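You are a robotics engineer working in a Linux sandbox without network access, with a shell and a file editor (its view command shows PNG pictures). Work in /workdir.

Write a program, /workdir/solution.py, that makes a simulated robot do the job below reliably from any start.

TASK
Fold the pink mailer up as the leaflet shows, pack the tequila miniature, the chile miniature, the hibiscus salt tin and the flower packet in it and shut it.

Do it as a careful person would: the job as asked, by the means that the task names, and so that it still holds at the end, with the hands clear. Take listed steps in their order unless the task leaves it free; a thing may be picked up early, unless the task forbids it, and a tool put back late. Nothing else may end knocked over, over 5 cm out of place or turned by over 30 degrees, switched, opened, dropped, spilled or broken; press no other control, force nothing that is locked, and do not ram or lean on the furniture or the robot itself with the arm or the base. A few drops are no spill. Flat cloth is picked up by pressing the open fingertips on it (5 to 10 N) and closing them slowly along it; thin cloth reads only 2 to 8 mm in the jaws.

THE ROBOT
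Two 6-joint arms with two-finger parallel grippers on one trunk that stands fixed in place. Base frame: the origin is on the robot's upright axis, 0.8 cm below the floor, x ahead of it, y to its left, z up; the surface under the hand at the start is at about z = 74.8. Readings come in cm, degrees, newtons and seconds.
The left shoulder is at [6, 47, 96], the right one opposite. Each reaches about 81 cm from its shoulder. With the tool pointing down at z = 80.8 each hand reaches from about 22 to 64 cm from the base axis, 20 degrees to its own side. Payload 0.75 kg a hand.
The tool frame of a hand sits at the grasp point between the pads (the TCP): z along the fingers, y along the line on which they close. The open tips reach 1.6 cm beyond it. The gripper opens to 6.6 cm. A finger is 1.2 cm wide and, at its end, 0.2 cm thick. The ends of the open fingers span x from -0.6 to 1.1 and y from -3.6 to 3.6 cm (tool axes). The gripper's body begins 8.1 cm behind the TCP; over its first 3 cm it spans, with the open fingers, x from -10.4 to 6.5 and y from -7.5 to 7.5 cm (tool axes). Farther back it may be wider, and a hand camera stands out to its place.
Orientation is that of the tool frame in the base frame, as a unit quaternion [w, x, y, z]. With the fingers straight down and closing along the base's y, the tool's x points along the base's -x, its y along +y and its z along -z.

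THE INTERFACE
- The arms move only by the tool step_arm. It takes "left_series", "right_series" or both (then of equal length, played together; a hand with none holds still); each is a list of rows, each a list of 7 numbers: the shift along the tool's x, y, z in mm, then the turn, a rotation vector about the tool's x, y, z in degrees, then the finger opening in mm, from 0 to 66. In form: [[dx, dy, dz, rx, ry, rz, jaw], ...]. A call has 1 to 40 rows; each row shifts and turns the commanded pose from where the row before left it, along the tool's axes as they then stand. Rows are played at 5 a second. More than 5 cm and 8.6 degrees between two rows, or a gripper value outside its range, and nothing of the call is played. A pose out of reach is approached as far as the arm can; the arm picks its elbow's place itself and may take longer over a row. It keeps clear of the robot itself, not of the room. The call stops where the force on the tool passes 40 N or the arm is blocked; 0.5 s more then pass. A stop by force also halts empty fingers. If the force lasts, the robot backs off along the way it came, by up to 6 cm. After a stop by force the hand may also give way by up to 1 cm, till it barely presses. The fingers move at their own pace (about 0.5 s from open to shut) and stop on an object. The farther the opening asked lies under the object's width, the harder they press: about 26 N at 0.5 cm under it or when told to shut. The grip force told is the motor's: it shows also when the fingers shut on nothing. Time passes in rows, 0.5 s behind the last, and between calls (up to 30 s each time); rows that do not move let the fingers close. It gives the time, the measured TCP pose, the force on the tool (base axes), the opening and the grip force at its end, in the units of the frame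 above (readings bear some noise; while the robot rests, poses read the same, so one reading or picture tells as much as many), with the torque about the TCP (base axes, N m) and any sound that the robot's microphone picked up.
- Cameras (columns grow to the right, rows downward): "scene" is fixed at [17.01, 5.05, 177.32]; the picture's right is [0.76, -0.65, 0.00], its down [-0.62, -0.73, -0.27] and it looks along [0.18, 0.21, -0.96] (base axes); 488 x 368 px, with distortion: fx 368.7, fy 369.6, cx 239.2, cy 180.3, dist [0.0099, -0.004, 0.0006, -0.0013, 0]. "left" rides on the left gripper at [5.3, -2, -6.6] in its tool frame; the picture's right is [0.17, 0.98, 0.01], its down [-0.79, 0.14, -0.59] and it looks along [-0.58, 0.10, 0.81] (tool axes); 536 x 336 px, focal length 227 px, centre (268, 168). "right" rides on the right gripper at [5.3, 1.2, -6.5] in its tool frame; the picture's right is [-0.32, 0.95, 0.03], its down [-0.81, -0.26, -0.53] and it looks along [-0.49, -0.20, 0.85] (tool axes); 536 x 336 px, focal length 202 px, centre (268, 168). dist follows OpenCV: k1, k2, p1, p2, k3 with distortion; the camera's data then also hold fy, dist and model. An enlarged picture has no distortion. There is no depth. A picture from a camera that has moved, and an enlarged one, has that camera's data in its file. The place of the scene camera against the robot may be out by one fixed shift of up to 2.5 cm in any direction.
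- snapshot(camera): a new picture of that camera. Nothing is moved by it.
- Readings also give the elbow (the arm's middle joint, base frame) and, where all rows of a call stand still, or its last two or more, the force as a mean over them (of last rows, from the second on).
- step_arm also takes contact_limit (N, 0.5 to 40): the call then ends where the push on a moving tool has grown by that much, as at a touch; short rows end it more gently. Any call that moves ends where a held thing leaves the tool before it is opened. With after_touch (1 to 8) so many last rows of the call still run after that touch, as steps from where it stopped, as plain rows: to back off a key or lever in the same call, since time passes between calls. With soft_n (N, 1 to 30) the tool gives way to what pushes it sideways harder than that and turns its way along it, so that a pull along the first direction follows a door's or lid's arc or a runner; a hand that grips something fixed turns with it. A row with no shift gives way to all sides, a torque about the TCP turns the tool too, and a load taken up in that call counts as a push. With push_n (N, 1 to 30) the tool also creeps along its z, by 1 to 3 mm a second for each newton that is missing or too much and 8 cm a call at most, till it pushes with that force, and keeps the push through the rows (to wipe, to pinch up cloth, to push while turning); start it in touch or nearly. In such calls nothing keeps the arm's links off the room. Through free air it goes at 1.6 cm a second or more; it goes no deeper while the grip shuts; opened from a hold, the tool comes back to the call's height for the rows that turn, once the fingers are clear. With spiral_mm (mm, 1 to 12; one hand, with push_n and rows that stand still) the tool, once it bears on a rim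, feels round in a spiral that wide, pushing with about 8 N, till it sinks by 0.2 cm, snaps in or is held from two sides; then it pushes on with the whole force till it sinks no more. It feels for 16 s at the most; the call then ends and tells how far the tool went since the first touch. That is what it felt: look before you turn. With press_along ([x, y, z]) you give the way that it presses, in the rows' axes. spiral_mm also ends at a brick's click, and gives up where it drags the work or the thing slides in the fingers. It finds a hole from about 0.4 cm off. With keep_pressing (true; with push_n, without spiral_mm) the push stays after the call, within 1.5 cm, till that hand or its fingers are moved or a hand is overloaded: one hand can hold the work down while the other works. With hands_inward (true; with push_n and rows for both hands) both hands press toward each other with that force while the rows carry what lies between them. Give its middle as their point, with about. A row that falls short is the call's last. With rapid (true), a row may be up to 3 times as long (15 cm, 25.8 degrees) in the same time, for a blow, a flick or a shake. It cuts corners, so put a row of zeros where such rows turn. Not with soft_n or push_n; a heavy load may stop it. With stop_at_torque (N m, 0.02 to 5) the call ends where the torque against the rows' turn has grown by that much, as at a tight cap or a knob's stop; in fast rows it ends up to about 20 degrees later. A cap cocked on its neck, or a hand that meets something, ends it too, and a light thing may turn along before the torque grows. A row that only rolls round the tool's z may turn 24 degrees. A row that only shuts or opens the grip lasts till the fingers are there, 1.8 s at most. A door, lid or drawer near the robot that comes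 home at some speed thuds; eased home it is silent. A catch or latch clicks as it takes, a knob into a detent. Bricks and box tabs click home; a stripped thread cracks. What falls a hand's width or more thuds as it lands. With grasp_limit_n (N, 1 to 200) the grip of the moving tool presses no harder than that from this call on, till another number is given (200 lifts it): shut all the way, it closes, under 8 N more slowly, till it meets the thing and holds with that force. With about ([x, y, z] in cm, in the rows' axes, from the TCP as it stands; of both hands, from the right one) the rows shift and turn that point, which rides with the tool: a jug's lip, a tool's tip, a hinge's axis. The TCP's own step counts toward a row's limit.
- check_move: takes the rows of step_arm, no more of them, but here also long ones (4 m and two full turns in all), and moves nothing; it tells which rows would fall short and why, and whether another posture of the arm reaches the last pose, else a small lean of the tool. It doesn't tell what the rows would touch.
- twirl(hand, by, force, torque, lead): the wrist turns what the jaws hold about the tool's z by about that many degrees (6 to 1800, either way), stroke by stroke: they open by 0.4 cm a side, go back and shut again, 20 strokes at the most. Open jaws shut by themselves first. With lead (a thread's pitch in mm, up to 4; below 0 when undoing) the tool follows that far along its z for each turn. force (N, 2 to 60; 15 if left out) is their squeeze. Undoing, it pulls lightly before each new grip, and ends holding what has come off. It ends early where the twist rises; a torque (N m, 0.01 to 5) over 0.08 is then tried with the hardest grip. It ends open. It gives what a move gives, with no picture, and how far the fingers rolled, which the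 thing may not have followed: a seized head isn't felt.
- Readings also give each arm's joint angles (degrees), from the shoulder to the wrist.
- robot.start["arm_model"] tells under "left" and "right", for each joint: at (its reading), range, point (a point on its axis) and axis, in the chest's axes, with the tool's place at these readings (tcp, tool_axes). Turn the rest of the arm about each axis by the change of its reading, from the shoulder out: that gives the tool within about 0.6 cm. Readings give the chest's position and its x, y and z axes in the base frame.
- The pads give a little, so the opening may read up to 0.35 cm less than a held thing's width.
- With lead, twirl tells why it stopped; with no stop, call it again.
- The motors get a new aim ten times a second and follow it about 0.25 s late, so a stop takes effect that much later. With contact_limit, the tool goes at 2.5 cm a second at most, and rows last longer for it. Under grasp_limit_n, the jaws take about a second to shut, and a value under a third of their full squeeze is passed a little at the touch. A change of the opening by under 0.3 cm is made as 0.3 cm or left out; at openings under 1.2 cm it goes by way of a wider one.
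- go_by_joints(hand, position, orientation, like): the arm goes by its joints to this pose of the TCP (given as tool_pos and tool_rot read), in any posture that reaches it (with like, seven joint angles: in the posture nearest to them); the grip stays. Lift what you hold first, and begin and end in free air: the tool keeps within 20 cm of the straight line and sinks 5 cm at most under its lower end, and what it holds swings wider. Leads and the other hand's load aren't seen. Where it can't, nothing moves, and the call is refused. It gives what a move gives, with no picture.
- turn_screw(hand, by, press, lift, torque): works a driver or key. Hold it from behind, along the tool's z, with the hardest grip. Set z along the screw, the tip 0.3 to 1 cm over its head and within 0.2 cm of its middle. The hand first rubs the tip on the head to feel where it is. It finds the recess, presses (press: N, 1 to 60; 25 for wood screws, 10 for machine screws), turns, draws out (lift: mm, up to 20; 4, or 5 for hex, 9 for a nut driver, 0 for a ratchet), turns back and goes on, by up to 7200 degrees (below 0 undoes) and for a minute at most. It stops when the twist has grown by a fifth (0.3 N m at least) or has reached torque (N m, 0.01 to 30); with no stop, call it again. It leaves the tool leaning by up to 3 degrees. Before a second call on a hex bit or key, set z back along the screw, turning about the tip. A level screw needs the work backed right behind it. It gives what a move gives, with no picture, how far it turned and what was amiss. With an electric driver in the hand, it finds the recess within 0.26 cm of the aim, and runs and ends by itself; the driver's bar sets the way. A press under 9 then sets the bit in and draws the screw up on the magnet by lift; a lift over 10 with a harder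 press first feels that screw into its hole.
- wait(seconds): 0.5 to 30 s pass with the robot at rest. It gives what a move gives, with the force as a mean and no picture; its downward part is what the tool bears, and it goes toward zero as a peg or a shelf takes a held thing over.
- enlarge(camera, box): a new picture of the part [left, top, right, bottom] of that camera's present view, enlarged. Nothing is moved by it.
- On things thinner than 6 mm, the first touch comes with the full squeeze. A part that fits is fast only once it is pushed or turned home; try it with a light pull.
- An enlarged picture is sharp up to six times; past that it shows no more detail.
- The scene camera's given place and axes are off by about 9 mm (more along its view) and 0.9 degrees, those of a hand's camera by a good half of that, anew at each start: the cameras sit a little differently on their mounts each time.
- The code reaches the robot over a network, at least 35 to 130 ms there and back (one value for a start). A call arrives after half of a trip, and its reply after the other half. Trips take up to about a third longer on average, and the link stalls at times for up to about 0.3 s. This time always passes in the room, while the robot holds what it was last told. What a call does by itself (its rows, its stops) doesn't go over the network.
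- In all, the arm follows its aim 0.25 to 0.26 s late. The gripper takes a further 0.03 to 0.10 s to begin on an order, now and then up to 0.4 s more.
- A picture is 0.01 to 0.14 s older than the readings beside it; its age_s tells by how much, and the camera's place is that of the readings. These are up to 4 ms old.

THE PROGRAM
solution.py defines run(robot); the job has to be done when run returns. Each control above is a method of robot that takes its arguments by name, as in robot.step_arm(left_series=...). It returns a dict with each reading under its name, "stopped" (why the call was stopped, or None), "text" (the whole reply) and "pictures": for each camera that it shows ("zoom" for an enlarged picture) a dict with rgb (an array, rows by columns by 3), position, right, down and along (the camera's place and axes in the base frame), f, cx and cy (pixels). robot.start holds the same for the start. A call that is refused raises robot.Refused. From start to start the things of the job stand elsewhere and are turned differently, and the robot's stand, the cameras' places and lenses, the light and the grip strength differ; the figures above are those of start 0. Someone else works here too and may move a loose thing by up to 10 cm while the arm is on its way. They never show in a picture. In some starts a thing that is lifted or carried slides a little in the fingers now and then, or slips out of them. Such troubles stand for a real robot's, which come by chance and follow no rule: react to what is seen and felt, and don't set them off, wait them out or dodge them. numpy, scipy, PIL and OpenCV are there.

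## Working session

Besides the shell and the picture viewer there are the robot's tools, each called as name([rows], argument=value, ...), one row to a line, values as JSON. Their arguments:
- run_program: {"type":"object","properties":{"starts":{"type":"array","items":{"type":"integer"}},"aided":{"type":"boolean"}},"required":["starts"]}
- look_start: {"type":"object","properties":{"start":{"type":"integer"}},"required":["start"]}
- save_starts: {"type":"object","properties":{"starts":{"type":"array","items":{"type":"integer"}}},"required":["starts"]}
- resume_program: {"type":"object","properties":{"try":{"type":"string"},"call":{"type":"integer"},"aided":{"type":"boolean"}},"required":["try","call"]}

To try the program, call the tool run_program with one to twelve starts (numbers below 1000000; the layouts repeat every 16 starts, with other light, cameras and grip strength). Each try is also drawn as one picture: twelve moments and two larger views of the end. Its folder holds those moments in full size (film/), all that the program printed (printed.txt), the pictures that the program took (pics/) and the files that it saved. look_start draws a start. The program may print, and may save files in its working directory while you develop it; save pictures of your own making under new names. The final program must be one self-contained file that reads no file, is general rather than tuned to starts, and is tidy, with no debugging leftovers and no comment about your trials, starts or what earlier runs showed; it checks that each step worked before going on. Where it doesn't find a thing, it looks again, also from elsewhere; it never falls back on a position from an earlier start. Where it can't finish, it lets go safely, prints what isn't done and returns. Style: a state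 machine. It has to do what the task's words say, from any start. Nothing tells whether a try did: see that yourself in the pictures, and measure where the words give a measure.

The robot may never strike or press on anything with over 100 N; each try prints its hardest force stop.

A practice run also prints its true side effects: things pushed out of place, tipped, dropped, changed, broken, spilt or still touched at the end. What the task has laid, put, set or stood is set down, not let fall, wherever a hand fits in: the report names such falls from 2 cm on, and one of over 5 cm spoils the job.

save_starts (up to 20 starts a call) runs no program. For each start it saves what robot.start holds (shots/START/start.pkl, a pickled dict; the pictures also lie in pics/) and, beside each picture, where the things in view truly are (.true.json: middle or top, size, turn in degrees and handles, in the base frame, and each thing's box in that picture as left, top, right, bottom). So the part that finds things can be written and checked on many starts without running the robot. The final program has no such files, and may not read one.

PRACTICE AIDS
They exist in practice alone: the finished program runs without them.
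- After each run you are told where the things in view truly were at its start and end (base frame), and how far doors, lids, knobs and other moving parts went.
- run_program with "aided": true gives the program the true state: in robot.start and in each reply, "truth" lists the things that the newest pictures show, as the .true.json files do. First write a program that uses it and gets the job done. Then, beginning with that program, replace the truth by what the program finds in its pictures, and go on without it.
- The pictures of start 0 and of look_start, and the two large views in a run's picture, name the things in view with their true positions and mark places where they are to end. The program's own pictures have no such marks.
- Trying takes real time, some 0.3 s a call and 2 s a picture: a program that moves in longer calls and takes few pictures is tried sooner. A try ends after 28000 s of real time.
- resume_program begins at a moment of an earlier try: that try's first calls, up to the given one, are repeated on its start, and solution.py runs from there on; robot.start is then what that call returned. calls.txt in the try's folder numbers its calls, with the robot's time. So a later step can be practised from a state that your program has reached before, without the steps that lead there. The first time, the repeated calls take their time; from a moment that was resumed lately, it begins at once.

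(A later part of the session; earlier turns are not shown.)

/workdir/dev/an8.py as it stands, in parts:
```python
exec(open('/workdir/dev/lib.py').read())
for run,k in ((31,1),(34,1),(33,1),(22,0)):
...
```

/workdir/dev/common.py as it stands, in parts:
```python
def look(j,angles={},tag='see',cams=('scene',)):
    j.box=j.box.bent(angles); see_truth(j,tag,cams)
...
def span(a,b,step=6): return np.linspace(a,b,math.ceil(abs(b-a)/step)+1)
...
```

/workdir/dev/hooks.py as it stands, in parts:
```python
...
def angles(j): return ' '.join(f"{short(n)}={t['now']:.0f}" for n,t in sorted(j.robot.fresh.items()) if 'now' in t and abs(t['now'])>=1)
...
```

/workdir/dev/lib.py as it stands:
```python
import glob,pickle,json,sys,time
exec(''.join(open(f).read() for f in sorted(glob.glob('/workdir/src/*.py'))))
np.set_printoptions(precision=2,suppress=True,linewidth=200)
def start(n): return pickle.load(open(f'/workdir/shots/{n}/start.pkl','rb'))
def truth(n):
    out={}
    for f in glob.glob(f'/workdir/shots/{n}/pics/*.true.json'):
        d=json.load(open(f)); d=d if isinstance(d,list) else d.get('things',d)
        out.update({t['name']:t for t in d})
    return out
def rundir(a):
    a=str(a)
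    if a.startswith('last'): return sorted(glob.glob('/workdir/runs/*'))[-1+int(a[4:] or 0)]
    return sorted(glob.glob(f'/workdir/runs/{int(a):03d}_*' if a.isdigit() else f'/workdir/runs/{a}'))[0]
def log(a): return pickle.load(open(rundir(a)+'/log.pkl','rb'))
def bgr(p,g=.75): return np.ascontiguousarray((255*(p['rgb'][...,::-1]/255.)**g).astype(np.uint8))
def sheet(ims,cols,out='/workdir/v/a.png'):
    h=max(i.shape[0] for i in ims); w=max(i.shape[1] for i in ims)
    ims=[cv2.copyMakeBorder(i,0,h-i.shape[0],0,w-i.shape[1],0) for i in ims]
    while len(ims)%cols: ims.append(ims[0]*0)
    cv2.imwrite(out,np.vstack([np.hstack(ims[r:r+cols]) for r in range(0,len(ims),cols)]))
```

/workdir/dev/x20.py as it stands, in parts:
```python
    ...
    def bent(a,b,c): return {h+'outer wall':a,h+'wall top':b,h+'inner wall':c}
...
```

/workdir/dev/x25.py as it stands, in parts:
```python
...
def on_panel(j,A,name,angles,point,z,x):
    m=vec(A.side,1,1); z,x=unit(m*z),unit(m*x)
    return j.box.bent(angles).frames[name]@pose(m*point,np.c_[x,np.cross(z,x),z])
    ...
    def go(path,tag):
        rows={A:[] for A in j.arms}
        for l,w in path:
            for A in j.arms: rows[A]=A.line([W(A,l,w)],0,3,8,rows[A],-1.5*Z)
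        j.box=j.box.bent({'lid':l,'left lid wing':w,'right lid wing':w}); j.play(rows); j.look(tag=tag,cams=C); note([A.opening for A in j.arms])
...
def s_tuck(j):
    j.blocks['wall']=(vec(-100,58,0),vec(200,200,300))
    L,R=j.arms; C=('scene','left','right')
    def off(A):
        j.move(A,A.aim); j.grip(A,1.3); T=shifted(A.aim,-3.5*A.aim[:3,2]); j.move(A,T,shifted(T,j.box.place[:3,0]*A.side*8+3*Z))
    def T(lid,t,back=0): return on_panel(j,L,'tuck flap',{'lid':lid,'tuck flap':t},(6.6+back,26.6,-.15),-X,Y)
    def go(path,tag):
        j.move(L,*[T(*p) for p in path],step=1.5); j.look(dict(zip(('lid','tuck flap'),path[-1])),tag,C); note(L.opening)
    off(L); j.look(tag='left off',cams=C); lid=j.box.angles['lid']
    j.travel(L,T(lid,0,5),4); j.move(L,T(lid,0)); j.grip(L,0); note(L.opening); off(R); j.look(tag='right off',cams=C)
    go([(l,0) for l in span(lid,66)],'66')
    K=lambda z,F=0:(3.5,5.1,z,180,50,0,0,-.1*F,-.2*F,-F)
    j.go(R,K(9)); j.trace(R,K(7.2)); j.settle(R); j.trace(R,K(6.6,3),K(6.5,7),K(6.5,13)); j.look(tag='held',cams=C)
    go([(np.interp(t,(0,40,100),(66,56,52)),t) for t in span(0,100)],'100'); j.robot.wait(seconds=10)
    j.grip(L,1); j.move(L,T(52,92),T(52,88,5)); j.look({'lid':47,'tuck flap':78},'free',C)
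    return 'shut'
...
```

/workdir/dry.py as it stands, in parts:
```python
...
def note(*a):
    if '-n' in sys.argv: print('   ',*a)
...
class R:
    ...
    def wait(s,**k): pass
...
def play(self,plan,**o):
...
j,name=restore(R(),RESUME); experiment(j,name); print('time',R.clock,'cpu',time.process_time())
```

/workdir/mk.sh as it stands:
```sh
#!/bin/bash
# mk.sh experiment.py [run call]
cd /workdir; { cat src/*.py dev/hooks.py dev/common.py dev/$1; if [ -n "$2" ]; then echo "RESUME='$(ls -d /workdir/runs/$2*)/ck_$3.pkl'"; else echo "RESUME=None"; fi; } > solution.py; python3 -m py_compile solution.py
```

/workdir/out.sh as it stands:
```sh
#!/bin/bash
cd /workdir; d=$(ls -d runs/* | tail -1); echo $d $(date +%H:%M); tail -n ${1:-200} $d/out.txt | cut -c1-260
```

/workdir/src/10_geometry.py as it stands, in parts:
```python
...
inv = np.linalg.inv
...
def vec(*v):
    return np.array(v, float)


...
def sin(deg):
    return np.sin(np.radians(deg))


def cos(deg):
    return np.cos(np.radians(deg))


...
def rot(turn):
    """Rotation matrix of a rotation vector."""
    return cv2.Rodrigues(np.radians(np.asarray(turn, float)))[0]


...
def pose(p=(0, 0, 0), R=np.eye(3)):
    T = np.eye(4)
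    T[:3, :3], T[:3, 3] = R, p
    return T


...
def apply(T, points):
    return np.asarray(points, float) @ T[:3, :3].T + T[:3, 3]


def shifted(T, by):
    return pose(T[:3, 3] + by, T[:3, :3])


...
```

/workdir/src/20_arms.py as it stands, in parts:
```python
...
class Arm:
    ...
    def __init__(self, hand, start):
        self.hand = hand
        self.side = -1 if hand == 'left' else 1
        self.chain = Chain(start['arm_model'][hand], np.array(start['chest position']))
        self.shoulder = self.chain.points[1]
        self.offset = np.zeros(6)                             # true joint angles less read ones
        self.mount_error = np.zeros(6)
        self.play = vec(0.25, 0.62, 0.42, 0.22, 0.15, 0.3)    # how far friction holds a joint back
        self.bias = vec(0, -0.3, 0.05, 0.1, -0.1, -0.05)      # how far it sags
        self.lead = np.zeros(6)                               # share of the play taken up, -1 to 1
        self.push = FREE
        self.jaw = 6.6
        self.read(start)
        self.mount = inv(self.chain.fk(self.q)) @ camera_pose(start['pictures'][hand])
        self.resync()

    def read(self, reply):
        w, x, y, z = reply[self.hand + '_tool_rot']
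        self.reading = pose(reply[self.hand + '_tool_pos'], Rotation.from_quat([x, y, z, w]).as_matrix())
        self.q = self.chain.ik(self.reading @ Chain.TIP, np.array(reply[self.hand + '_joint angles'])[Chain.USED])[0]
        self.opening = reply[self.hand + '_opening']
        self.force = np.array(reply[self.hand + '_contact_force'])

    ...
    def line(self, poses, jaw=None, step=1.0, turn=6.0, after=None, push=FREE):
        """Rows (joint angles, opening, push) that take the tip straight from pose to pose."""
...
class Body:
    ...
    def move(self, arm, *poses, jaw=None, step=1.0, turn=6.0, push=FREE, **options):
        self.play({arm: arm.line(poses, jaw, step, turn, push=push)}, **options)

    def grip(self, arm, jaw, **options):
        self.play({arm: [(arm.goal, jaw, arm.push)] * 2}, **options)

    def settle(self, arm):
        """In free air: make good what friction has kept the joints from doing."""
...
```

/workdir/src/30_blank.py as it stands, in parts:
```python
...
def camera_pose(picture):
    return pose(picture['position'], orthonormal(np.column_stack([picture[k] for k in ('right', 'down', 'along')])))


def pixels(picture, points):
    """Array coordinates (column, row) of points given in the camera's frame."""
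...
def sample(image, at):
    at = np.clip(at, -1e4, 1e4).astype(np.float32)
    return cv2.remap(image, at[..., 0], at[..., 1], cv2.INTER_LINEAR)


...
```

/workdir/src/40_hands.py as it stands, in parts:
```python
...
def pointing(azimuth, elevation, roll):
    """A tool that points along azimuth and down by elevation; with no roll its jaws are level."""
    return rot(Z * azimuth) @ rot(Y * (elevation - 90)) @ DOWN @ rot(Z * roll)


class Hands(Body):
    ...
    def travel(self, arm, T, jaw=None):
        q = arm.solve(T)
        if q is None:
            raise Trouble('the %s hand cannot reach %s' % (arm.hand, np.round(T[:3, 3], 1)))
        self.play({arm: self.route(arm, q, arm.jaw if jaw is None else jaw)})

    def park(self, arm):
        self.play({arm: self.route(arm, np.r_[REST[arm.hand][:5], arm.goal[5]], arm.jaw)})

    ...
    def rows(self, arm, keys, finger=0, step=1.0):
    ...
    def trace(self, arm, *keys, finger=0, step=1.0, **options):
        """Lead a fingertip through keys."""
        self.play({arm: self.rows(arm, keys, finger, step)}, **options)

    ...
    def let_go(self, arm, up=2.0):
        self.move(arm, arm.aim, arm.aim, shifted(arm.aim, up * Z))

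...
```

View /workdir/v/a.png

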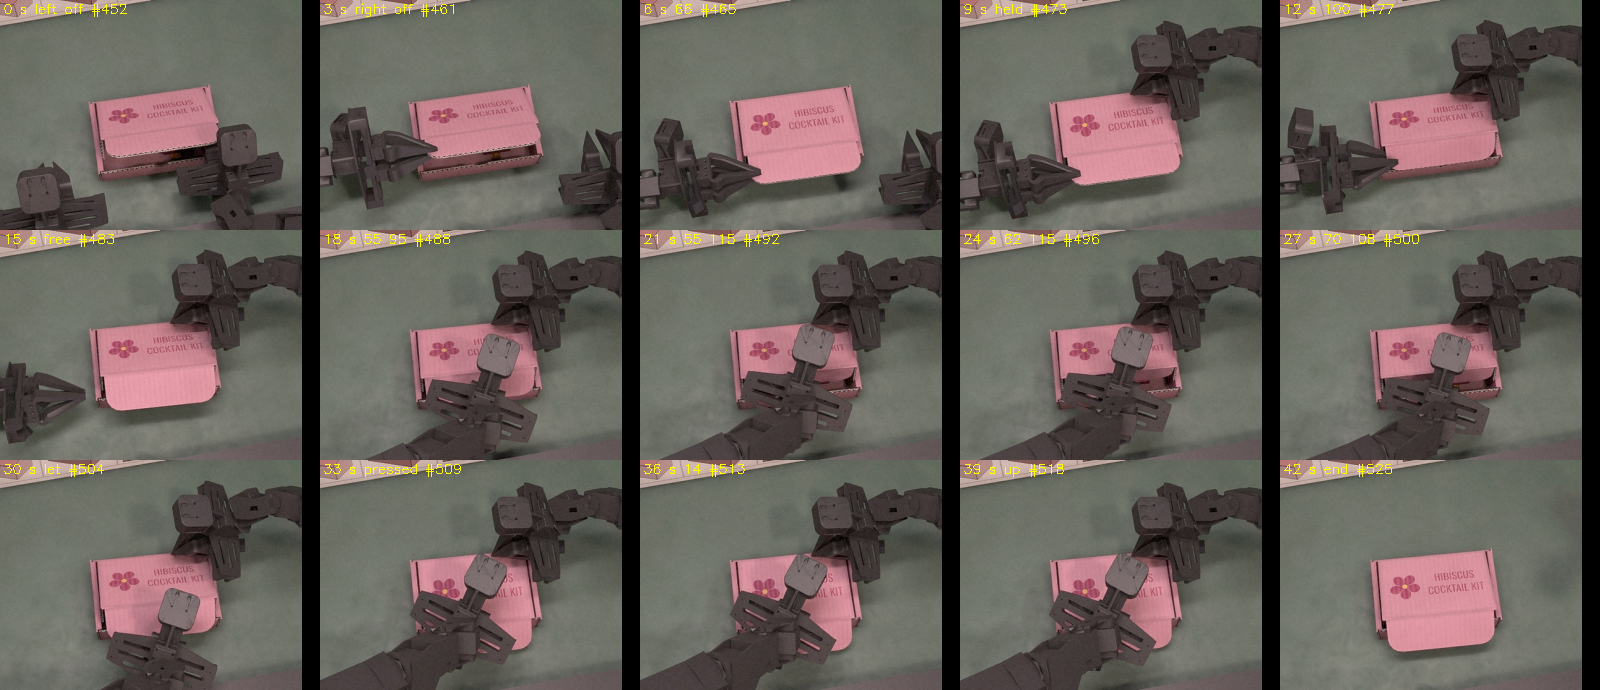

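```bash
cd /workdir && python3 - <<'E'
s=open('dev/x25.py').read()
a=s.index("    go([(l,0) for l in span(lid,66)],'66')")
s=s[:a]+'''    go([(l,0) for l in span(lid,60)],'60')
    j.travel(R,shifted(ride(j,47),2.5*Z),6); j.move(R,shifted(ride(j,47),.6*Z)); j.settle(R)
    for F in (3,7,13): j.move(R,ride(j,47),push=bear(j,F))
    j.look(tag='held',cams=C)
    go([(np.interp(t,(0,40,100),(60,55,52)),t) for t in span(0,100)],'100'); j.robot.wait(seconds=10)
    j.grip(L,1); j.move(L,T(52,92),T(52,75),T(52,75,5)); j.look({'lid':53,'tuck flap':55},'free',C)
    return 'shut'
def ride(j,lid): return on_panel(j,j.right,'lid',{'lid':lid},(3.5,11.98+.6+3.2,-.3-.45),(-cos(40),0,sin(40)),(-sin(40),0,-cos(40)))@pose(R=rot(Z*ROLL))
ROLL=180
def bear(j,F): return j.box.place[:3,:3]@vec(-.1,-.2,-1)*F
def s_shut(j):
    L,R=j.arms; C=('scene','left','right')
    def P(lid,t,out=0,F=0):
        p=apply(inv(j.box.place)@j.box.bent({'lid':lid,'tuck flap':t}).frames['tuck flap'],(-1,26.9,-.5-out)); return (*p,115,58,0,0,0,-F*cos(lid+t),-F*sin(lid+t))
    l0,t0=j.box.angles['lid'],j.box.angles['tuck flap']
    j.go(L,P(l0,t0,2)); j.trace(L,*[P(*p) for p in np.linspace((l0,t0,0,1),(54,113,0,5),10)],step=.5); j.look({'lid':54,'tuck flap':113},'in',C)
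    last=(54,113)
    for p in ((61,113),(68,108)):
        path=np.linspace(last,p,6); last=p; rows=[]
        for l,t in path: rows=R.line([ride(j,l+2)],6,3,12,rows,bear(j,13))
        j.play({L:j.rows(L,[P(l,t,0,4) for l,t in path]),R:rows}); j.look({'lid':p[0],'tuck flap':p[1]},f'{p[0]:.0f} {p[1]}',C)
    j.trace(L,P(68,102),P(64,102,3)); j.look(tag='let',cams=C)
    j.move(R,*[ride(j,l) for l in span(70,93,3)],push=bear(j,13)); j.look({'lid':90,'tuck flap':90},'pressed',C)
    K=lambda z,F=0:(0,-4.8,z,115,58,0,0,0,0,-F)
    j.go(L,K(9)); j.trace(L,K(6.4,3),K(6.3,10)); j.look(tag='10',cams=C); j.robot.wait(seconds=10); j.let_go(R); j.look(tag='up',cams=C)
    j.let_go(L); j.park(L); j.park(R); j.look(tag='parked'); j.robot.wait(seconds=20); j.look(tag='end',cams=('scene','left','right'))
    return 'end'
'''
open('dev/x25.py','w').write(s)
E
./mk.sh x25.py 054 448 && ./dry.py | tail -n 26; python3 -c "
exec(open('dev/lib.py').read())
print(pointing(180,50,0))"
```

```text
s_tuck:922 move l n=4 [ 24  34 139 112  87 -53]
s_tuck:923 travel r n=35 [ 40  53  63  69  69 -58]
s_tuck:923 move r n=2 [ 40  55  62  69  68 -60]
s_tuck:924 move r n=1 [ 40  56  62  70  68 -60]
s_tuck:924 move r n=1 [ 40  56  62  70  68 -60]
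s_tuck:924 move r n=1 [ 40  56  62  70  68 -60]
s_tuck:926 move l n=18 [  22   41  133  111   88 -146]
s_tuck:927 grip l n=2 [  22   41  133  111   88 -146]
s_tuck:927 move l n=11 [  12   38  138  101   89 -123]
== shut
s_shut:937 travel l n=36 [ 71  11 114 -38  37  72]
s_shut:937 trace l n=14 [ 67  18 114 -44  30  76] mailer:fing 1.0@13
s_shut:942 s_shut l n=6 [ 68  20 115 -47  29  80]
s_shut:942 s_shut r n=6 [ 43  49  74  68  55 -74] mailer:fing 0.8@5
s_shut:942 s_shut l n=6 [ 69  21 116 -50  27  84]
s_shut:942 s_shut r n=6 [ 45  46  78  69  48 -80] mailer:fing 0.8@5
s_shut:943 trace l n=5 [ 73  18 118 -49  31  86]
s_shut:944 move r n=9 [  50   41   91   81   28 -109] mailer:fing -0.9@8
s_shut:946 travel l n=2 [ 67  18 117 -47  28  79]
s_shut:946 trace l n=4 [ 67  21 117 -53  26  87]
let_go:677 move r n=4 [  50   38   91   77   28 -103]
let_go:677 move l n=4 [ 67  19 117 -48  28  81]
s_shut:947 park l n=21 [  8 -15 105   0  88  81]
s_shut:947 park r n=17 [  52  -15  100    0   88 -103]
== end
time 76.8 cpu 1.90554703
[[ 0.77 -0.   -0.64]
 [-0.   -1.    0.  ]
 [-0.64  0.   -0.77]]
```

resume_program(try="054_start9", call=448, aided=true)

```text
start 9: the program ran to its end; ended at 796 s after 57 calls; force stops 0; side effects: kit box back is still touched; kit box lid is still touched; picture: runs/061_start9/film.png
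truly, at the start (base frame, cm): pink mailer middle [31.8, 16.8, 74.4], turned -39.0 degrees; tequila miniature middle [22.1, 50.1, 75.2], turned 34.0 degrees; pink mailer inside top [32.1, 17.1, 74.5], turned -39.0 degrees; chile miniature middle [27.6, -9.7, 75.2], turned -47.0 degrees; hibiscus salt tin middle [40.2, 48.9, 75.1], turned 177.0 degrees; flower packet middle [42.7, -13.9, 75.2], turned -4.0 degrees; pink mailer front wall middle [26.2, 9.8, 74.4], turned to 0.0 degrees (shut 90.0, open 0.0); pink mailer right front ear middle [35.7, 2.3, 74.4], turned to -0.0 degrees (shut 90.0, open 0.0); pink mailer right outer wall middle [41.9, 8.7, 74.4], turned to -0.0 degrees (shut 90.0, open 0.0); pink mailer right wall top middle [44.5, 6.6, 74.4], turned to 0.0 degrees (shut 90.0, open 0.0); pink mailer left front ear middle [16.8, 17.5, 74.4], turned to -0.0 degrees (shut 90.0, open 0.0); pink mailer right inner wall middle [47.1, 4.5, 74.4], turned to 0.0 degrees (shut 90.0, open 0.0); pink mailer left lid wing middle [34.5, 37.5, 74.4], turned to 0.0 degrees (shut 90.0, open 0.0); pink mailer left back ear middle [27.9, 31.2, 74.4], turned to 0.0 degrees (shut 90.0, open 0.0); pink mailer left outer wall middle [21.8, 24.8, 74.4], turned to -0.0 degrees (shut 90.0, open 0.0); pink mailer back wall middle [37.4, 23.7, 74.4], turned to -0.0 degrees (shut 90.0, open 0.0)
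truly, at the end (base frame, cm): pink mailer middle [32.8, 8.9, 74.4], turned -118.0 degrees; tequila miniature middle [22.1, 50.1, 75.2], turned 34.0 degrees; pink mailer tuck flap middle [27.9, 11.6, 79.7], turned to 98.8 degrees (shut 90.0, open 0.0); pink mailer lid middle [32.9, 8.9, 81.5], turned to 78.9 degrees (shut 90.0, open 0.0); pink mailer right wall top middle [28.4, 0.5, 80.5], turned to 81.9 degrees (shut 90.0, open 0.0); pink mailer right lid wing middle [28.4, 1.4, 79.2], turned to 88.7 degrees (shut 90.0, open 0.0); pink mailer front wall middle [27.6, 11.7, 77.4], turned to 89.5 degrees (shut 90.0, open 0.0); pink mailer back wall middle [38.0, 6.2, 77.4], turned to 91.3 degrees (shut 90.0, open 0.0); pink mailer right inner wall middle [28.5, 0.9, 77.6], turned to 97.4 degrees (shut 90.0, open 0.0); pink mailer right outer wall middle [28.2, 0.2, 77.4], turned to 89.6 degrees (shut 90.0, open 0.0); pink mailer left lid wing middle [36.6, 16.8, 79.2], turned to 88.7 degrees (shut 90.0, open 0.0); pink mailer left wall top middle [37.3, 17.4, 80.5], turned to 80.7 degrees (shut 90.0, open 0.0); pink mailer left inner wall middle [37.1, 17.0, 77.6], turned to 98.5 degrees (shut 90.0, open 0.0); pink mailer left outer wall middle [37.5, 17.6, 77.4], turned to 89.6 degrees (shut 90.0, open 0.0); leaflet middle [69.4, 17.6, 87.5], turned -89.0 degrees
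truly, parts that move: pink mailer front wall turns from 90 (shut) to 0 (open) degrees: 0 at the start, 0 to 89.5 on the way, 89.5 at the end; pink mailer right front ear turns from 90 (shut) to 0 (open) degrees: -0 at the start, -0 to -0 on the way, -0 at the end; pink mailer right outer wall turns from 90 (shut) to 0 (open) degrees: -0 at the start, -0 to 89.6 on the way, 89.6 at the end; pink mailer right wall top turns from 90 (shut) to 0 (open) degrees: 0 at the start, 0 to 81.9 on the way, 81.9 at the end; pink mailer left front ear turns from 90 (shut) to 0 (open) degrees: -0 at the start, -0 to 89.5 on the way, 89.5 at the end; pink mailer right inner wall turns from 90 (shut) to 0 (open) degrees: 0 at the start, 0 to 97.4 on the way, 97.4 at the end; pink mailer left lid wing turns from 90 (shut) to 0 (open) degrees: 0 at the start, 0 to 89.6 on the way, 88.7 at the end; pink mailer left back ear turns from 90 (shut) to 0 (open) degrees: 0 at the start, 0 to 0 on the way, 0 at the end
```

```bash
cd /workdir && ./out.sh 14; ./sheet.py last scene 5 320
```

```text
runs/061_start9 05:22
    robot.job=j; experiment(j,name)
                 ~~~~~~~~~~^^^^^^^^
  File "solution.py", line 876, in experiment
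    name=globals()['s_'+name](j); keep(j,name)
  File "solution.py", line 944, in s_shut
    j.move(R,*[ride(j,l) for l in span(70,93,3)],push=bear(j,13)); j.look({'lid':90,'tuck flap':90},'pressed',C)
    ~~~~~~^^^^^^^^^^^^^^^^^^^^^^^^^^^^^^^^^^^^^^^^^^^^^^^^^^^^^^^
  File "solution.py", line 293, in move
    self.play({arm: arm.line(poses, jaw, step, turn, push=push)}, **options)
                    ~~~~~~~~^^^^^^^^^^^^^^^^^^^^^^^^^^^^^^^^^^^
  File "solution.py", line 225, in line
    raise Trouble('the %s hand cannot reach %s' % (self.hand, np.round(S[:3, 3], 1)))
<run_path>.Trouble: the right hand cannot reach [33.4  4.5 80.9]

/workdir/runs/061_start9 30
```

View /workdir/v/a.png

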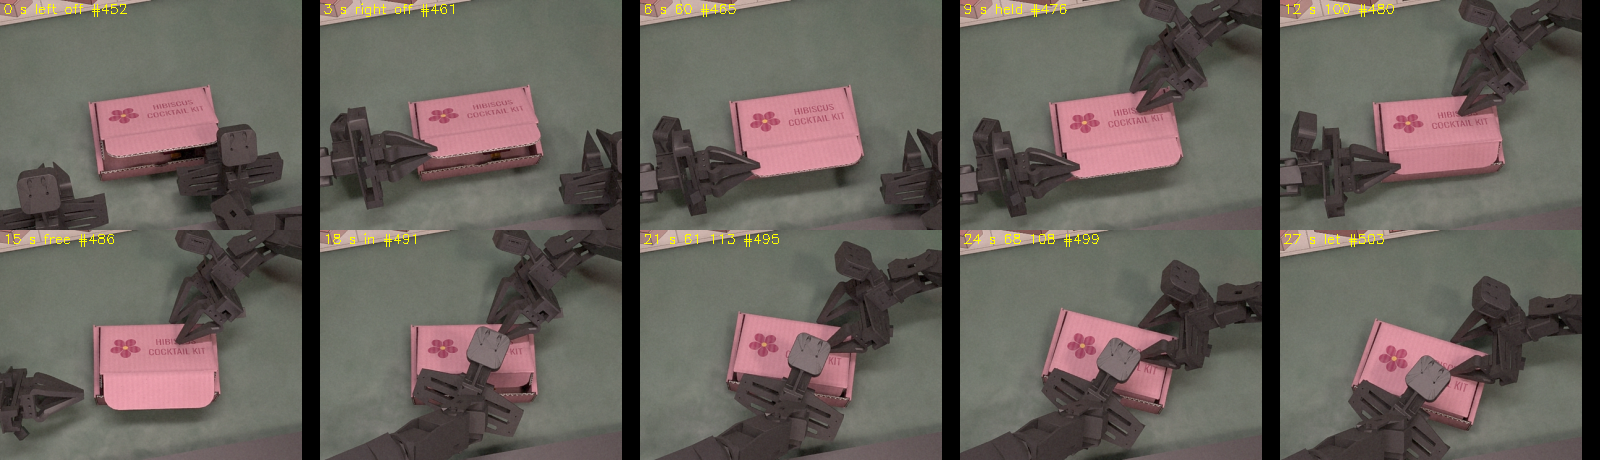

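```bash
cd /workdir && ./out.sh 30 | head -20 | sed 's/ L[IOW][WT]=[0-9]*//g; s/ R[IOW][WT]=[0-9]*//g'
```

```text
runs/061_start9 05:22
[454 728s] left off: l [-16.8  -5.   13.2] e[-0.2 -0.1  0.2] r [ 8.7 -1.8  8.4] e[-0.   0.1  0.2] | BW=91 FW=89 LFE=90 LLW=88 LID=46 RLW=89 TF=-1 | [34.2, 8.9, 74.4] -91.0 0
0.2
[463 744s] right off: l [-6.7 -5.  16. ] e[-0.1 -0.   0.2] r [16.4 -5.  13.3] e[-0.4 -0.2  0.3] | BW=91 FW=89 LLW=88 LID=46 RLW=88 | [34.2, 8.9, 74.4] -91.0 0
[467 745s] 60: l [-6.6 -6.8 13.5] e[0.  0.2 0.5] r [16.6 -5.1 13.4] e[-0.3 -0.2  0.4] | BW=91 FW=89 LLW=88 LID=58 RLW=88 TF=3 | [34.2, 8.8, 74.4] -92.0 0
0.2
[478 759s] held: l [-6.6 -7.  13.4] e[0.  0.2 0.5] r [3.5 3.6 8.7] e[ 0.   0.2 -0.2] | BW=91 FW=89 LLW=88 LID=58 RLW=88 TF=2 | [34.2, 8.8, 74.4] -92.0 0
[482 763s] 100: l [-6.4 -5.8  9.9] e[ 0.2 -0.9 -0.1] r [3.8 3.3 7.6] e[ 0.4 -0.  -1.3] | BW=91 FW=89 LLW=88 LID=56 RLW=88 TF=94 | [33.5, 8.7, 74.7] -94.0 2
0.2
[488 778s] free: l [-11.5  -5.7  11. ] e[0.1 0.2 0.2] r [3.5 3.8 7.4] e[ 0.3 -0.3 -1.5] | BW=91 FW=89 LLW=88 LID=56 RBE=90 RLW=88 TF=55 | [33.5, 8.4, 74.4] -98.0 0
=== shut at call 488, 778s, cpu 1
[493 790s] in: l [ 0.4 -4.9  9.1] e[-0.6 -0.2 -0.1] r [3.  4.  7.4] e[ 0.3 -0.4 -1.5] | BW=91 FW=90 LLW=88 LID=56 RBE=90 RLW=88 TF=113 | [33.5, 8.4, 74.4] -99.0 0
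[497 792s] 61 113: l [ 0.7 -5.1  7.9] e[-0.3 -0.1  0.1] r [4.2 3.6 7.2] e[ 0.7  0.9 -1. ] | BW=91 FW=90 LLW=88 LID=70 RBE=90 RLW=88 TF=104 | [34.3, 8.2, 74.4] -109.0 0
[501 794s] 68 108: l [ 0.9 -5.7  6.7] e[-0.1 -0.2  0.2] r [4.  3.3 6.9] e[ 0.5  0.9 -0.8] | BW=91 FW=90 LLW=89 LID=77 RLW=89 TF=100 | [34.6, 7.8, 74.4] -115.0 0
[505 796s] let: l [ 0.8 -8.7  8. ] e[-0.2 -0.  -0.1] r [3.5 1.1 6.7] e[ 0.4 -1.2 -1. ] | BW=91 FW=90 LLW=89 LID=79 RLW=89 TF=99 | [32.8, 8.9, 74.4] -118.0 0
Traceback (most recent call last):
  File "solution.py", line 816, in run
    robot.job=j; experiment(j,name)
                 ~~~~~~~~~~^^^^^^^^
  File "solution.py", line 876, in experiment
```

```bash
cd /workdir && python3 - <<'E'
s=open('dev/x25.py').read()
a=s.index("    go([(l,0) for l in span(lid,60)],'60')")
s=s[:a]+'''    go([(l,0) for l in span(lid,66)],'66')
    K=lambda z,F=0:(3.5,5.0,z,180,50,0,0,-.1*F,-.2*F,-F)
    j.go(R,K(9)); j.trace(R,K(7.2)); j.settle(R); j.trace(R,K(6.6,3),K(6.5,7),K(6.5,13)); j.look(tag='held',cams=C)
    go([(np.interp(t,(0,40,100),(66,56,52)),t) for t in span(0,100)],'100'); j.robot.wait(seconds=10)
    j.grip(L,1); j.move(L,T(52,92),T(52,75),T(52,75,5)); j.look({'lid':53,'tuck flap':55},'free',C)
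    return 'shut'
def s_shut(j):
    L,R=j.arms; C=('scene','left','right')
    def P(lid,t,out=0,F=0,jaw=6.4,D=0):
        p=apply(inv(j.box.place)@j.box.bent({'lid':lid,'tuck flap':t}).frames['tuck flap'],(0,27,-.5-out)); return (*p,105,55,90,jaw,0,-F*cos(lid+t),-F*sin(lid+t)-D)
    l0,t0=j.box.angles['lid'],j.box.angles['tuck flap']
    j.go(L,P(l0,t0,2),-1); last=(l0,t0,0,1,6.4,0)
    for p in ((55,113,0,5,6.4,0),(55,113,0,4,3.7,0),(62,113,0,3,3.7,4),(69,108,0,2,3.7,4)):
        j.trace(L,*[P(*p) for p in np.linspace(last,p,6)],step=.5,finger=-1); last=p; j.look({'lid':p[0],'tuck flap':p[1]},f'{p[0]:.0f} {p[1]}',C); note(L.opening)
    j.trace(L,P(69,102,0,0,6),P(64,102,3,0,6),finger=-1); j.look(tag='let',cams=C)
    def Q(lid,out=0,F=0):
        p=apply(inv(j.box.place)@j.box.bent({'lid':lid}).frames['lid'],(0,22.3,-.5-out)); return (*p,105,70,90,0,0,0,-F)
    l0=j.box.angles['lid']; j.go(L,Q(l0,2)); j.trace(L,*[Q(l,0,3) for l in span(l0,90,3)],Q(90,0,6)); j.look({'lid':90,'tuck flap':90},'pressed',C);  j.trace(L,Q(90,0,14)); j.look(tag='14',cams=C); j.robot.wait(seconds=10); j.let_go(R); j.look(tag='up',cams=C)
    j.let_go(L); j.park(L); j.park(R); j.look(tag='parked'); j.robot.wait(seconds=20); j.look(tag='end',cams=('scene','left','right'))
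    return 'end'
'''
open('dev/x25.py','w').write(s)
E
./mk.sh x25.py 060 485 && ./dry.py | tail -n 26
```

```text
s_shut:933 travel l n=45 [ 71  12 113 -43  40 171]Traceback (most recent call last):
  File "/workdir/./dry.py", line 33, in <module>
    j,name=restore(R(),RESUME); experiment(j,name); print('time',R.clock,'cpu',time.process_time())
                                ~~~~~~~~~~^^^^^^^^
  File "<string>", line 876, in experiment
  File "<string>", line 935, in s_shut
  File "<string>", line 667, in trace
  File "<string>", line 658, in rows
  File "<string>", line 225, in line
Trouble: the left hand cannot reach [30.3  8.1 88.2]
```

```bash
cd /workdir && python3 - <<'E'
s=open('dev/x25.py').read()
a=s.index("def s_shut")
s=s[:a]+s[a:].replace('105,55,90','100,55,-90').replace('105,70,90','100,70,-90').replace('finger=-1','finger=1').replace(',2),-1)',',2),1)')
open('dev/x25.py','w').write(s)
E
./mk.sh x25.py 060 485 && ./dry.py | tail -n 26
```

```text
s_shut:933 travel l n=38 [ 72  13 110 -43  45  -4]
s_shut:935 trace l n=14 [ 67  20 110 -48  38  -1]
s_shut:935 trace l n=6 [ 69  20 111 -50  37   2]
s_shut:935 trace l n=6 [ 69  22 112 -52  36   6]
s_shut:935 trace l n=6 [ 70  23 113 -55  35   9]
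s_shut:936 trace l n=5 [ 73  19 114 -51  39   7]
s_shut:939 travel l n=5 [ 63  20 102 -21  46 -29]
s_shut:939 trace l n=10 [ 65  25 107 -25  38 -21]
s_shut:939 trace l n=1 [ 65  25 107 -25  38 -21]
let_go:677 move r n=4 [ 49  42  78  44  36 -70]
let_go:677 move l n=4 [ 65  23 106 -24  41 -23]
s_shut:940 park l n=19 [  8 -15 105   0  88 -23]
s_shut:940 park r n=15 [ 52 -15 100   0  88 -70]
== end
time 34.400000000000006 cpu 1.16283012
```

resume_program(try="060_start9", call=485, aided=true)

```text
start 9: the program ran to its end; ended at 842 s after 43 calls; force stops 0; side effects: none; picture: runs/062_start9/film.png
truly, at the start (base frame, cm): pink mailer middle [31.8, 16.8, 74.4], turned -39.0 degrees; tequila miniature middle [22.1, 50.1, 75.2], turned 34.0 degrees; pink mailer inside top [32.1, 17.1, 74.5], turned -39.0 degrees; chile miniature middle [27.6, -9.7, 75.2], turned -47.0 degrees; hibiscus salt tin middle [40.2, 48.9, 75.1], turned 177.0 degrees; flower packet middle [42.7, -13.9, 75.2], turned -4.0 degrees; pink mailer front wall middle [26.2, 9.8, 74.4], turned to 0.0 degrees (shut 90.0, open 0.0); pink mailer right front ear middle [35.7, 2.3, 74.4], turned to -0.0 degrees (shut 90.0, open 0.0); pink mailer right outer wall middle [41.9, 8.7, 74.4], turned to -0.0 degrees (shut 90.0, open 0.0); pink mailer right wall top middle [44.5, 6.6, 74.4], turned to 0.0 degrees (shut 90.0, open 0.0); pink mailer left front ear middle [16.8, 17.5, 74.4], turned to -0.0 degrees (shut 90.0, open 0.0); pink mailer right inner wall middle [47.1, 4.5, 74.4], turned to 0.0 degrees (shut 90.0, open 0.0); pink mailer left lid wing middle [34.5, 37.5, 74.4], turned to 0.0 degrees (shut 90.0, open 0.0); pink mailer left back ear middle [27.9, 31.2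, 74.4], turned to 0.0 degrees (shut 90.0, open 0.0); pink mailer left outer wall middle [21.8, 24.8, 74.4], turned to -0.0 degrees (shut 90.0, open 0.0); pink mailer back wall middle [37.4, 23.7, 74.4], turned to -0.0 degrees (shut 90.0, open 0.0)
truly, at the end (base frame, cm): tequila miniature middle [22.1, 50.1, 75.2], turned 34.0 degrees; pink mailer left wall top middle [34.9, 18.4, 80.5], turned to 80.7 degrees (shut 90.0, open 0.0); pink mailer right wall top middle [33.6, -0.6, 80.5], turned to 81.9 degrees (shut 90.0, open 0.0); pink mailer left outer wall middle [34.9, 18.8, 77.4], turned to 89.6 degrees (shut 90.0, open 0.0); pink mailer left lid wing middle [34.9, 17.7, 78.0], turned to 89.0 degrees (shut 90.0, open 0.0); pink mailer left inner wall middle [34.9, 18.1, 77.6], turned to 98.5 degrees (shut 90.0, open 0.0); pink mailer right outer wall middle [33.6, -0.9, 77.4], turned to 89.6 degrees (shut 90.0, open 0.0); pink mailer right lid wing middle [33.7, 0.2, 78.0], turned to 89.0 degrees (shut 90.0, open 0.0); pink mailer right inner wall middle [33.7, -0.2, 77.6], turned to 97.4 degrees (shut 90.0, open 0.0); pink mailer lid middle [34.3, 8.9, 80.2], turned to 91.1 degrees (shut 90.0, open 0.0); pink mailer front wall middle [28.3, 9.3, 77.4], turned to 89.1 degrees (shut 90.0, open 0.0); pink mailer tuck flap middle [28.7, 9.3, 77.3], turned to 88.5 degrees (shut 90.0, open 0.0)
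truly, parts that move: pink mailer front wall turns from 90 (shut) to 0 (open) degrees: 0 at the start, 0 to 89.5 on the way, 89.1 at the end; pink mailer right front ear turns from 90 (shut) to 0 (open) degrees: -0 at the start, -0 to 89.5 on the way, 89.5 at the end; pink mailer right outer wall turns from 90 (shut) to 0 (open) degrees: -0 at the start, -0 to 89.6 on the way, 89.6 at the end; pink mailer right wall top turns from 90 (shut) to 0 (open) degrees: 0 at the start, 0 to 81.9 on the way, 81.9 at the end; pink mailer left front ear turns from 90 (shut) to 0 (open) degrees: -0 at the start, -0 to 89.5 on the way, 89.5 at the end; pink mailer right inner wall turns from 90 (shut) to 0 (open) degrees: 0 at the start, 0 to 97.4 on the way, 97.4 at the end; pink mailer left lid wing turns from 90 (shut) to 0 (open) degrees: 0 at the start, 0 to 89.6 on the way, 89 at the end; pink mailer left back ear turns from 90 (shut) to 0 (open) degrees: 0 at the start, 0 to 0 on the way, 0 at the end
```

```bash
cd /workdir && ./out.sh 30 | sed 's/ L[IOW][WT]=[0-9]*//g; s/ R[IOW][WT]=[0-9]*//g'; ./sheet.py last scene 5 320
```

```text
runs/062_start9 05:30
[490 786s] 55 113: l [ 0.1 -2.2 10.8] e[-0.4 -0.2 -0. ] r [3.5 5.4 6.9] e[0.1 0.4 0.4] | BW=91 FW=90 LFE=90 LLW=88 LID=56 RFE=90 RLW=88 TF=110 | [34.5, 8.9, 74.4] -94.0 0
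6.47
[494 788s] 55 113: l [-0.2 -2.8 10.2] e[-0.5  0.3  0.2] r [3.6 5.4 7. ] e[0.1 0.4 0.5] | BW=91 FW=90 LLW=88 LID=55 RFE=90 RLW=88 TF=117 | [34.5, 8.9, 74.4] -94.0 0
3.78
[498 790s] 62 113: l [-0.2 -3.4  8.7] e[-0.5  0.  -0.1] r [3.5 5.3 6.8] e[0.1 0.3 0.3] | BW=91 FW=90 LLW=88 LID=66 RLW=88 TF=114 | [34.5, 8.9, 74.4] -94.0 0
3.74
[502 793s] 69 108: l [-0.1 -4.   7.3] e[-0.4 -0.1 -0.1] r [3.6 5.3 6.7] e[0.1 0.2 0.2] | BW=91 FW=90 LLW=89 LID=74 RLW=89 TF=105 | [34.5, 8.9, 74.4] -94.0 0
3.74
[506 795s] let: l [ 0.2 -6.4  9.6] e[-0.2 -0.3 -0.3] r [3.5 5.1 6.7] e[0.1 0.1 0.2] | BW=91 FW=88 LLW=89 LID=74 RLW=89 TF=101 | [34.3, 8.9, 74.4] -94.0 0
[511 799s] pressed: l [-0.4 -4.7  5.8] e[-0.4 -0.1 -0.2] r [3.5 5.2 6.6] e[0.1 0.  0.1] | BW=91 FW=89 LLW=89 LID=91 RLW=89 TF=89 | [34.3, 8.9, 74.4] -94.0 0
[515 800s] 14: l [-0.4 -4.7  5.8] e[-0.4 -0.2 -0.3] r [3.5 5.2 6.5] e[0.1 0.  0. ] | BW=91 FW=89 LLW=89 LID=91 RLW=89 TF=88 | [34.3, 8.9, 74.4] -94.0 0
[520 812s] up: l [-0.4 -4.7  5.7] e[-0.4 -0.2 -0.3] r [3.6 5.2 8.1] e[ 0.2 -0.  -0.4] | BW=91 FW=89 LLW=89 LID=91 RLW=89 TF=88 | [34.3, 8.9, 74.4] -94.0 0
[524 822s] parked: l [-34.1  -3.3  30.6] e[ 0.4 -0.1  0.1] r [32.4 -7.8 33.7] e[ 0.1 -0.2  0.4] | FW=89 LLW=89 LID=91 RLW=89 TF=88 | [34.3, 8.9, 74.4] -94.0 0
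[528 842s] end: l [-34.1  -3.2  30.6] e[ 0.4 -0.1  0.1] r [32.4 -7.8 33.7] e[ 0.1 -0.2  0.4] | FW=89 LLW=89 LID=91 RLW=89 TF=88 | [34.3, 8.9, 74.4] -94.0 0
=== end at call 528, 842s, cpu 1
/workdir/runs/062_start9 28
```

View /workdir/v/a.png

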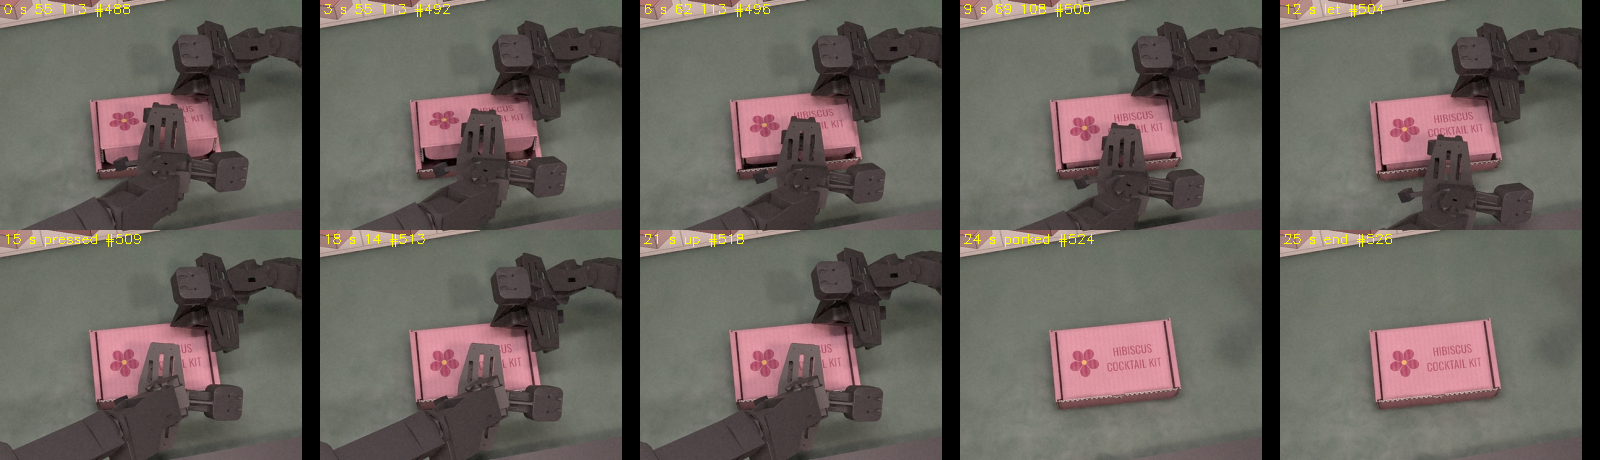

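```bash
cd /workdir && cat > dev/plan.py <<'E'
exec(open('/workdir/dev/lib.py').read())
ims=[]
k=3.6
for n in range(16):
    s=start(n); T=truth(n); p=s['pictures']['scene']; z=T['pink mailer']['centre'][2]
    xs=np.arange(90,0,-1/k); ys=np.arange(72,-38,-1/k)
    G=np.stack([*np.meshgrid(xs,ys,indexing='ij'),np.full((len(xs),len(ys)),z)],-1)
    im=sample(bgr(p,.6),pixels(p,apply(inv(camera_pose(p)),G)))
    for x in range(0,90,10): cv2.putText(im,str(x),(0,int((90-x)*k)+3),0,.3,(0,255,255))
    for y in range(-30,70,10):
        cv2.putText(im,str(y),(int((72-y)*k)-6,10),0,.3,(0,255,255))
        for x in range(0,90,10): cv2.circle(im,(int((72-y)*k),int((90-x)*k)),0,(0,255,255))
    cv2.putText(im,str(n),(20,30),0,.7,(255,255,0),2)
    ims.append(im)
    print(n,np.round(p['position']),[(a,np.round(t['centre'][:2]).tolist(),t.get('size'),t.get('yaw')) for a,t in T.items() if not a.startswith(('pink','teq','chile','hib','flower'))])
sheet(ims,4)
E
python3 dev/plan.py
```

```text
0 [ 17.   5. 177.] []
1 [ 11.  25. 171.] []
2 [ 16. -63. 106.] []
3 [-21. -43. 110.] []
4 [ 21. -68. 115.] []
5 [-24. -43. 113.] []
6 [ 19. -59. 116.] []
7 [ 16. -61. 118.] []
8 [-23. -43. 114.] []
9 [  7.  17. 172.] []
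10 [ 18.  23. 181.] []
11 [ 19.  36. 166.] []
12 [  7. -13. 203.] []
13 [-17. -40. 119.] []
14 [ 16. -64. 114.] []
15 [ 17.   1. 174.] []
```

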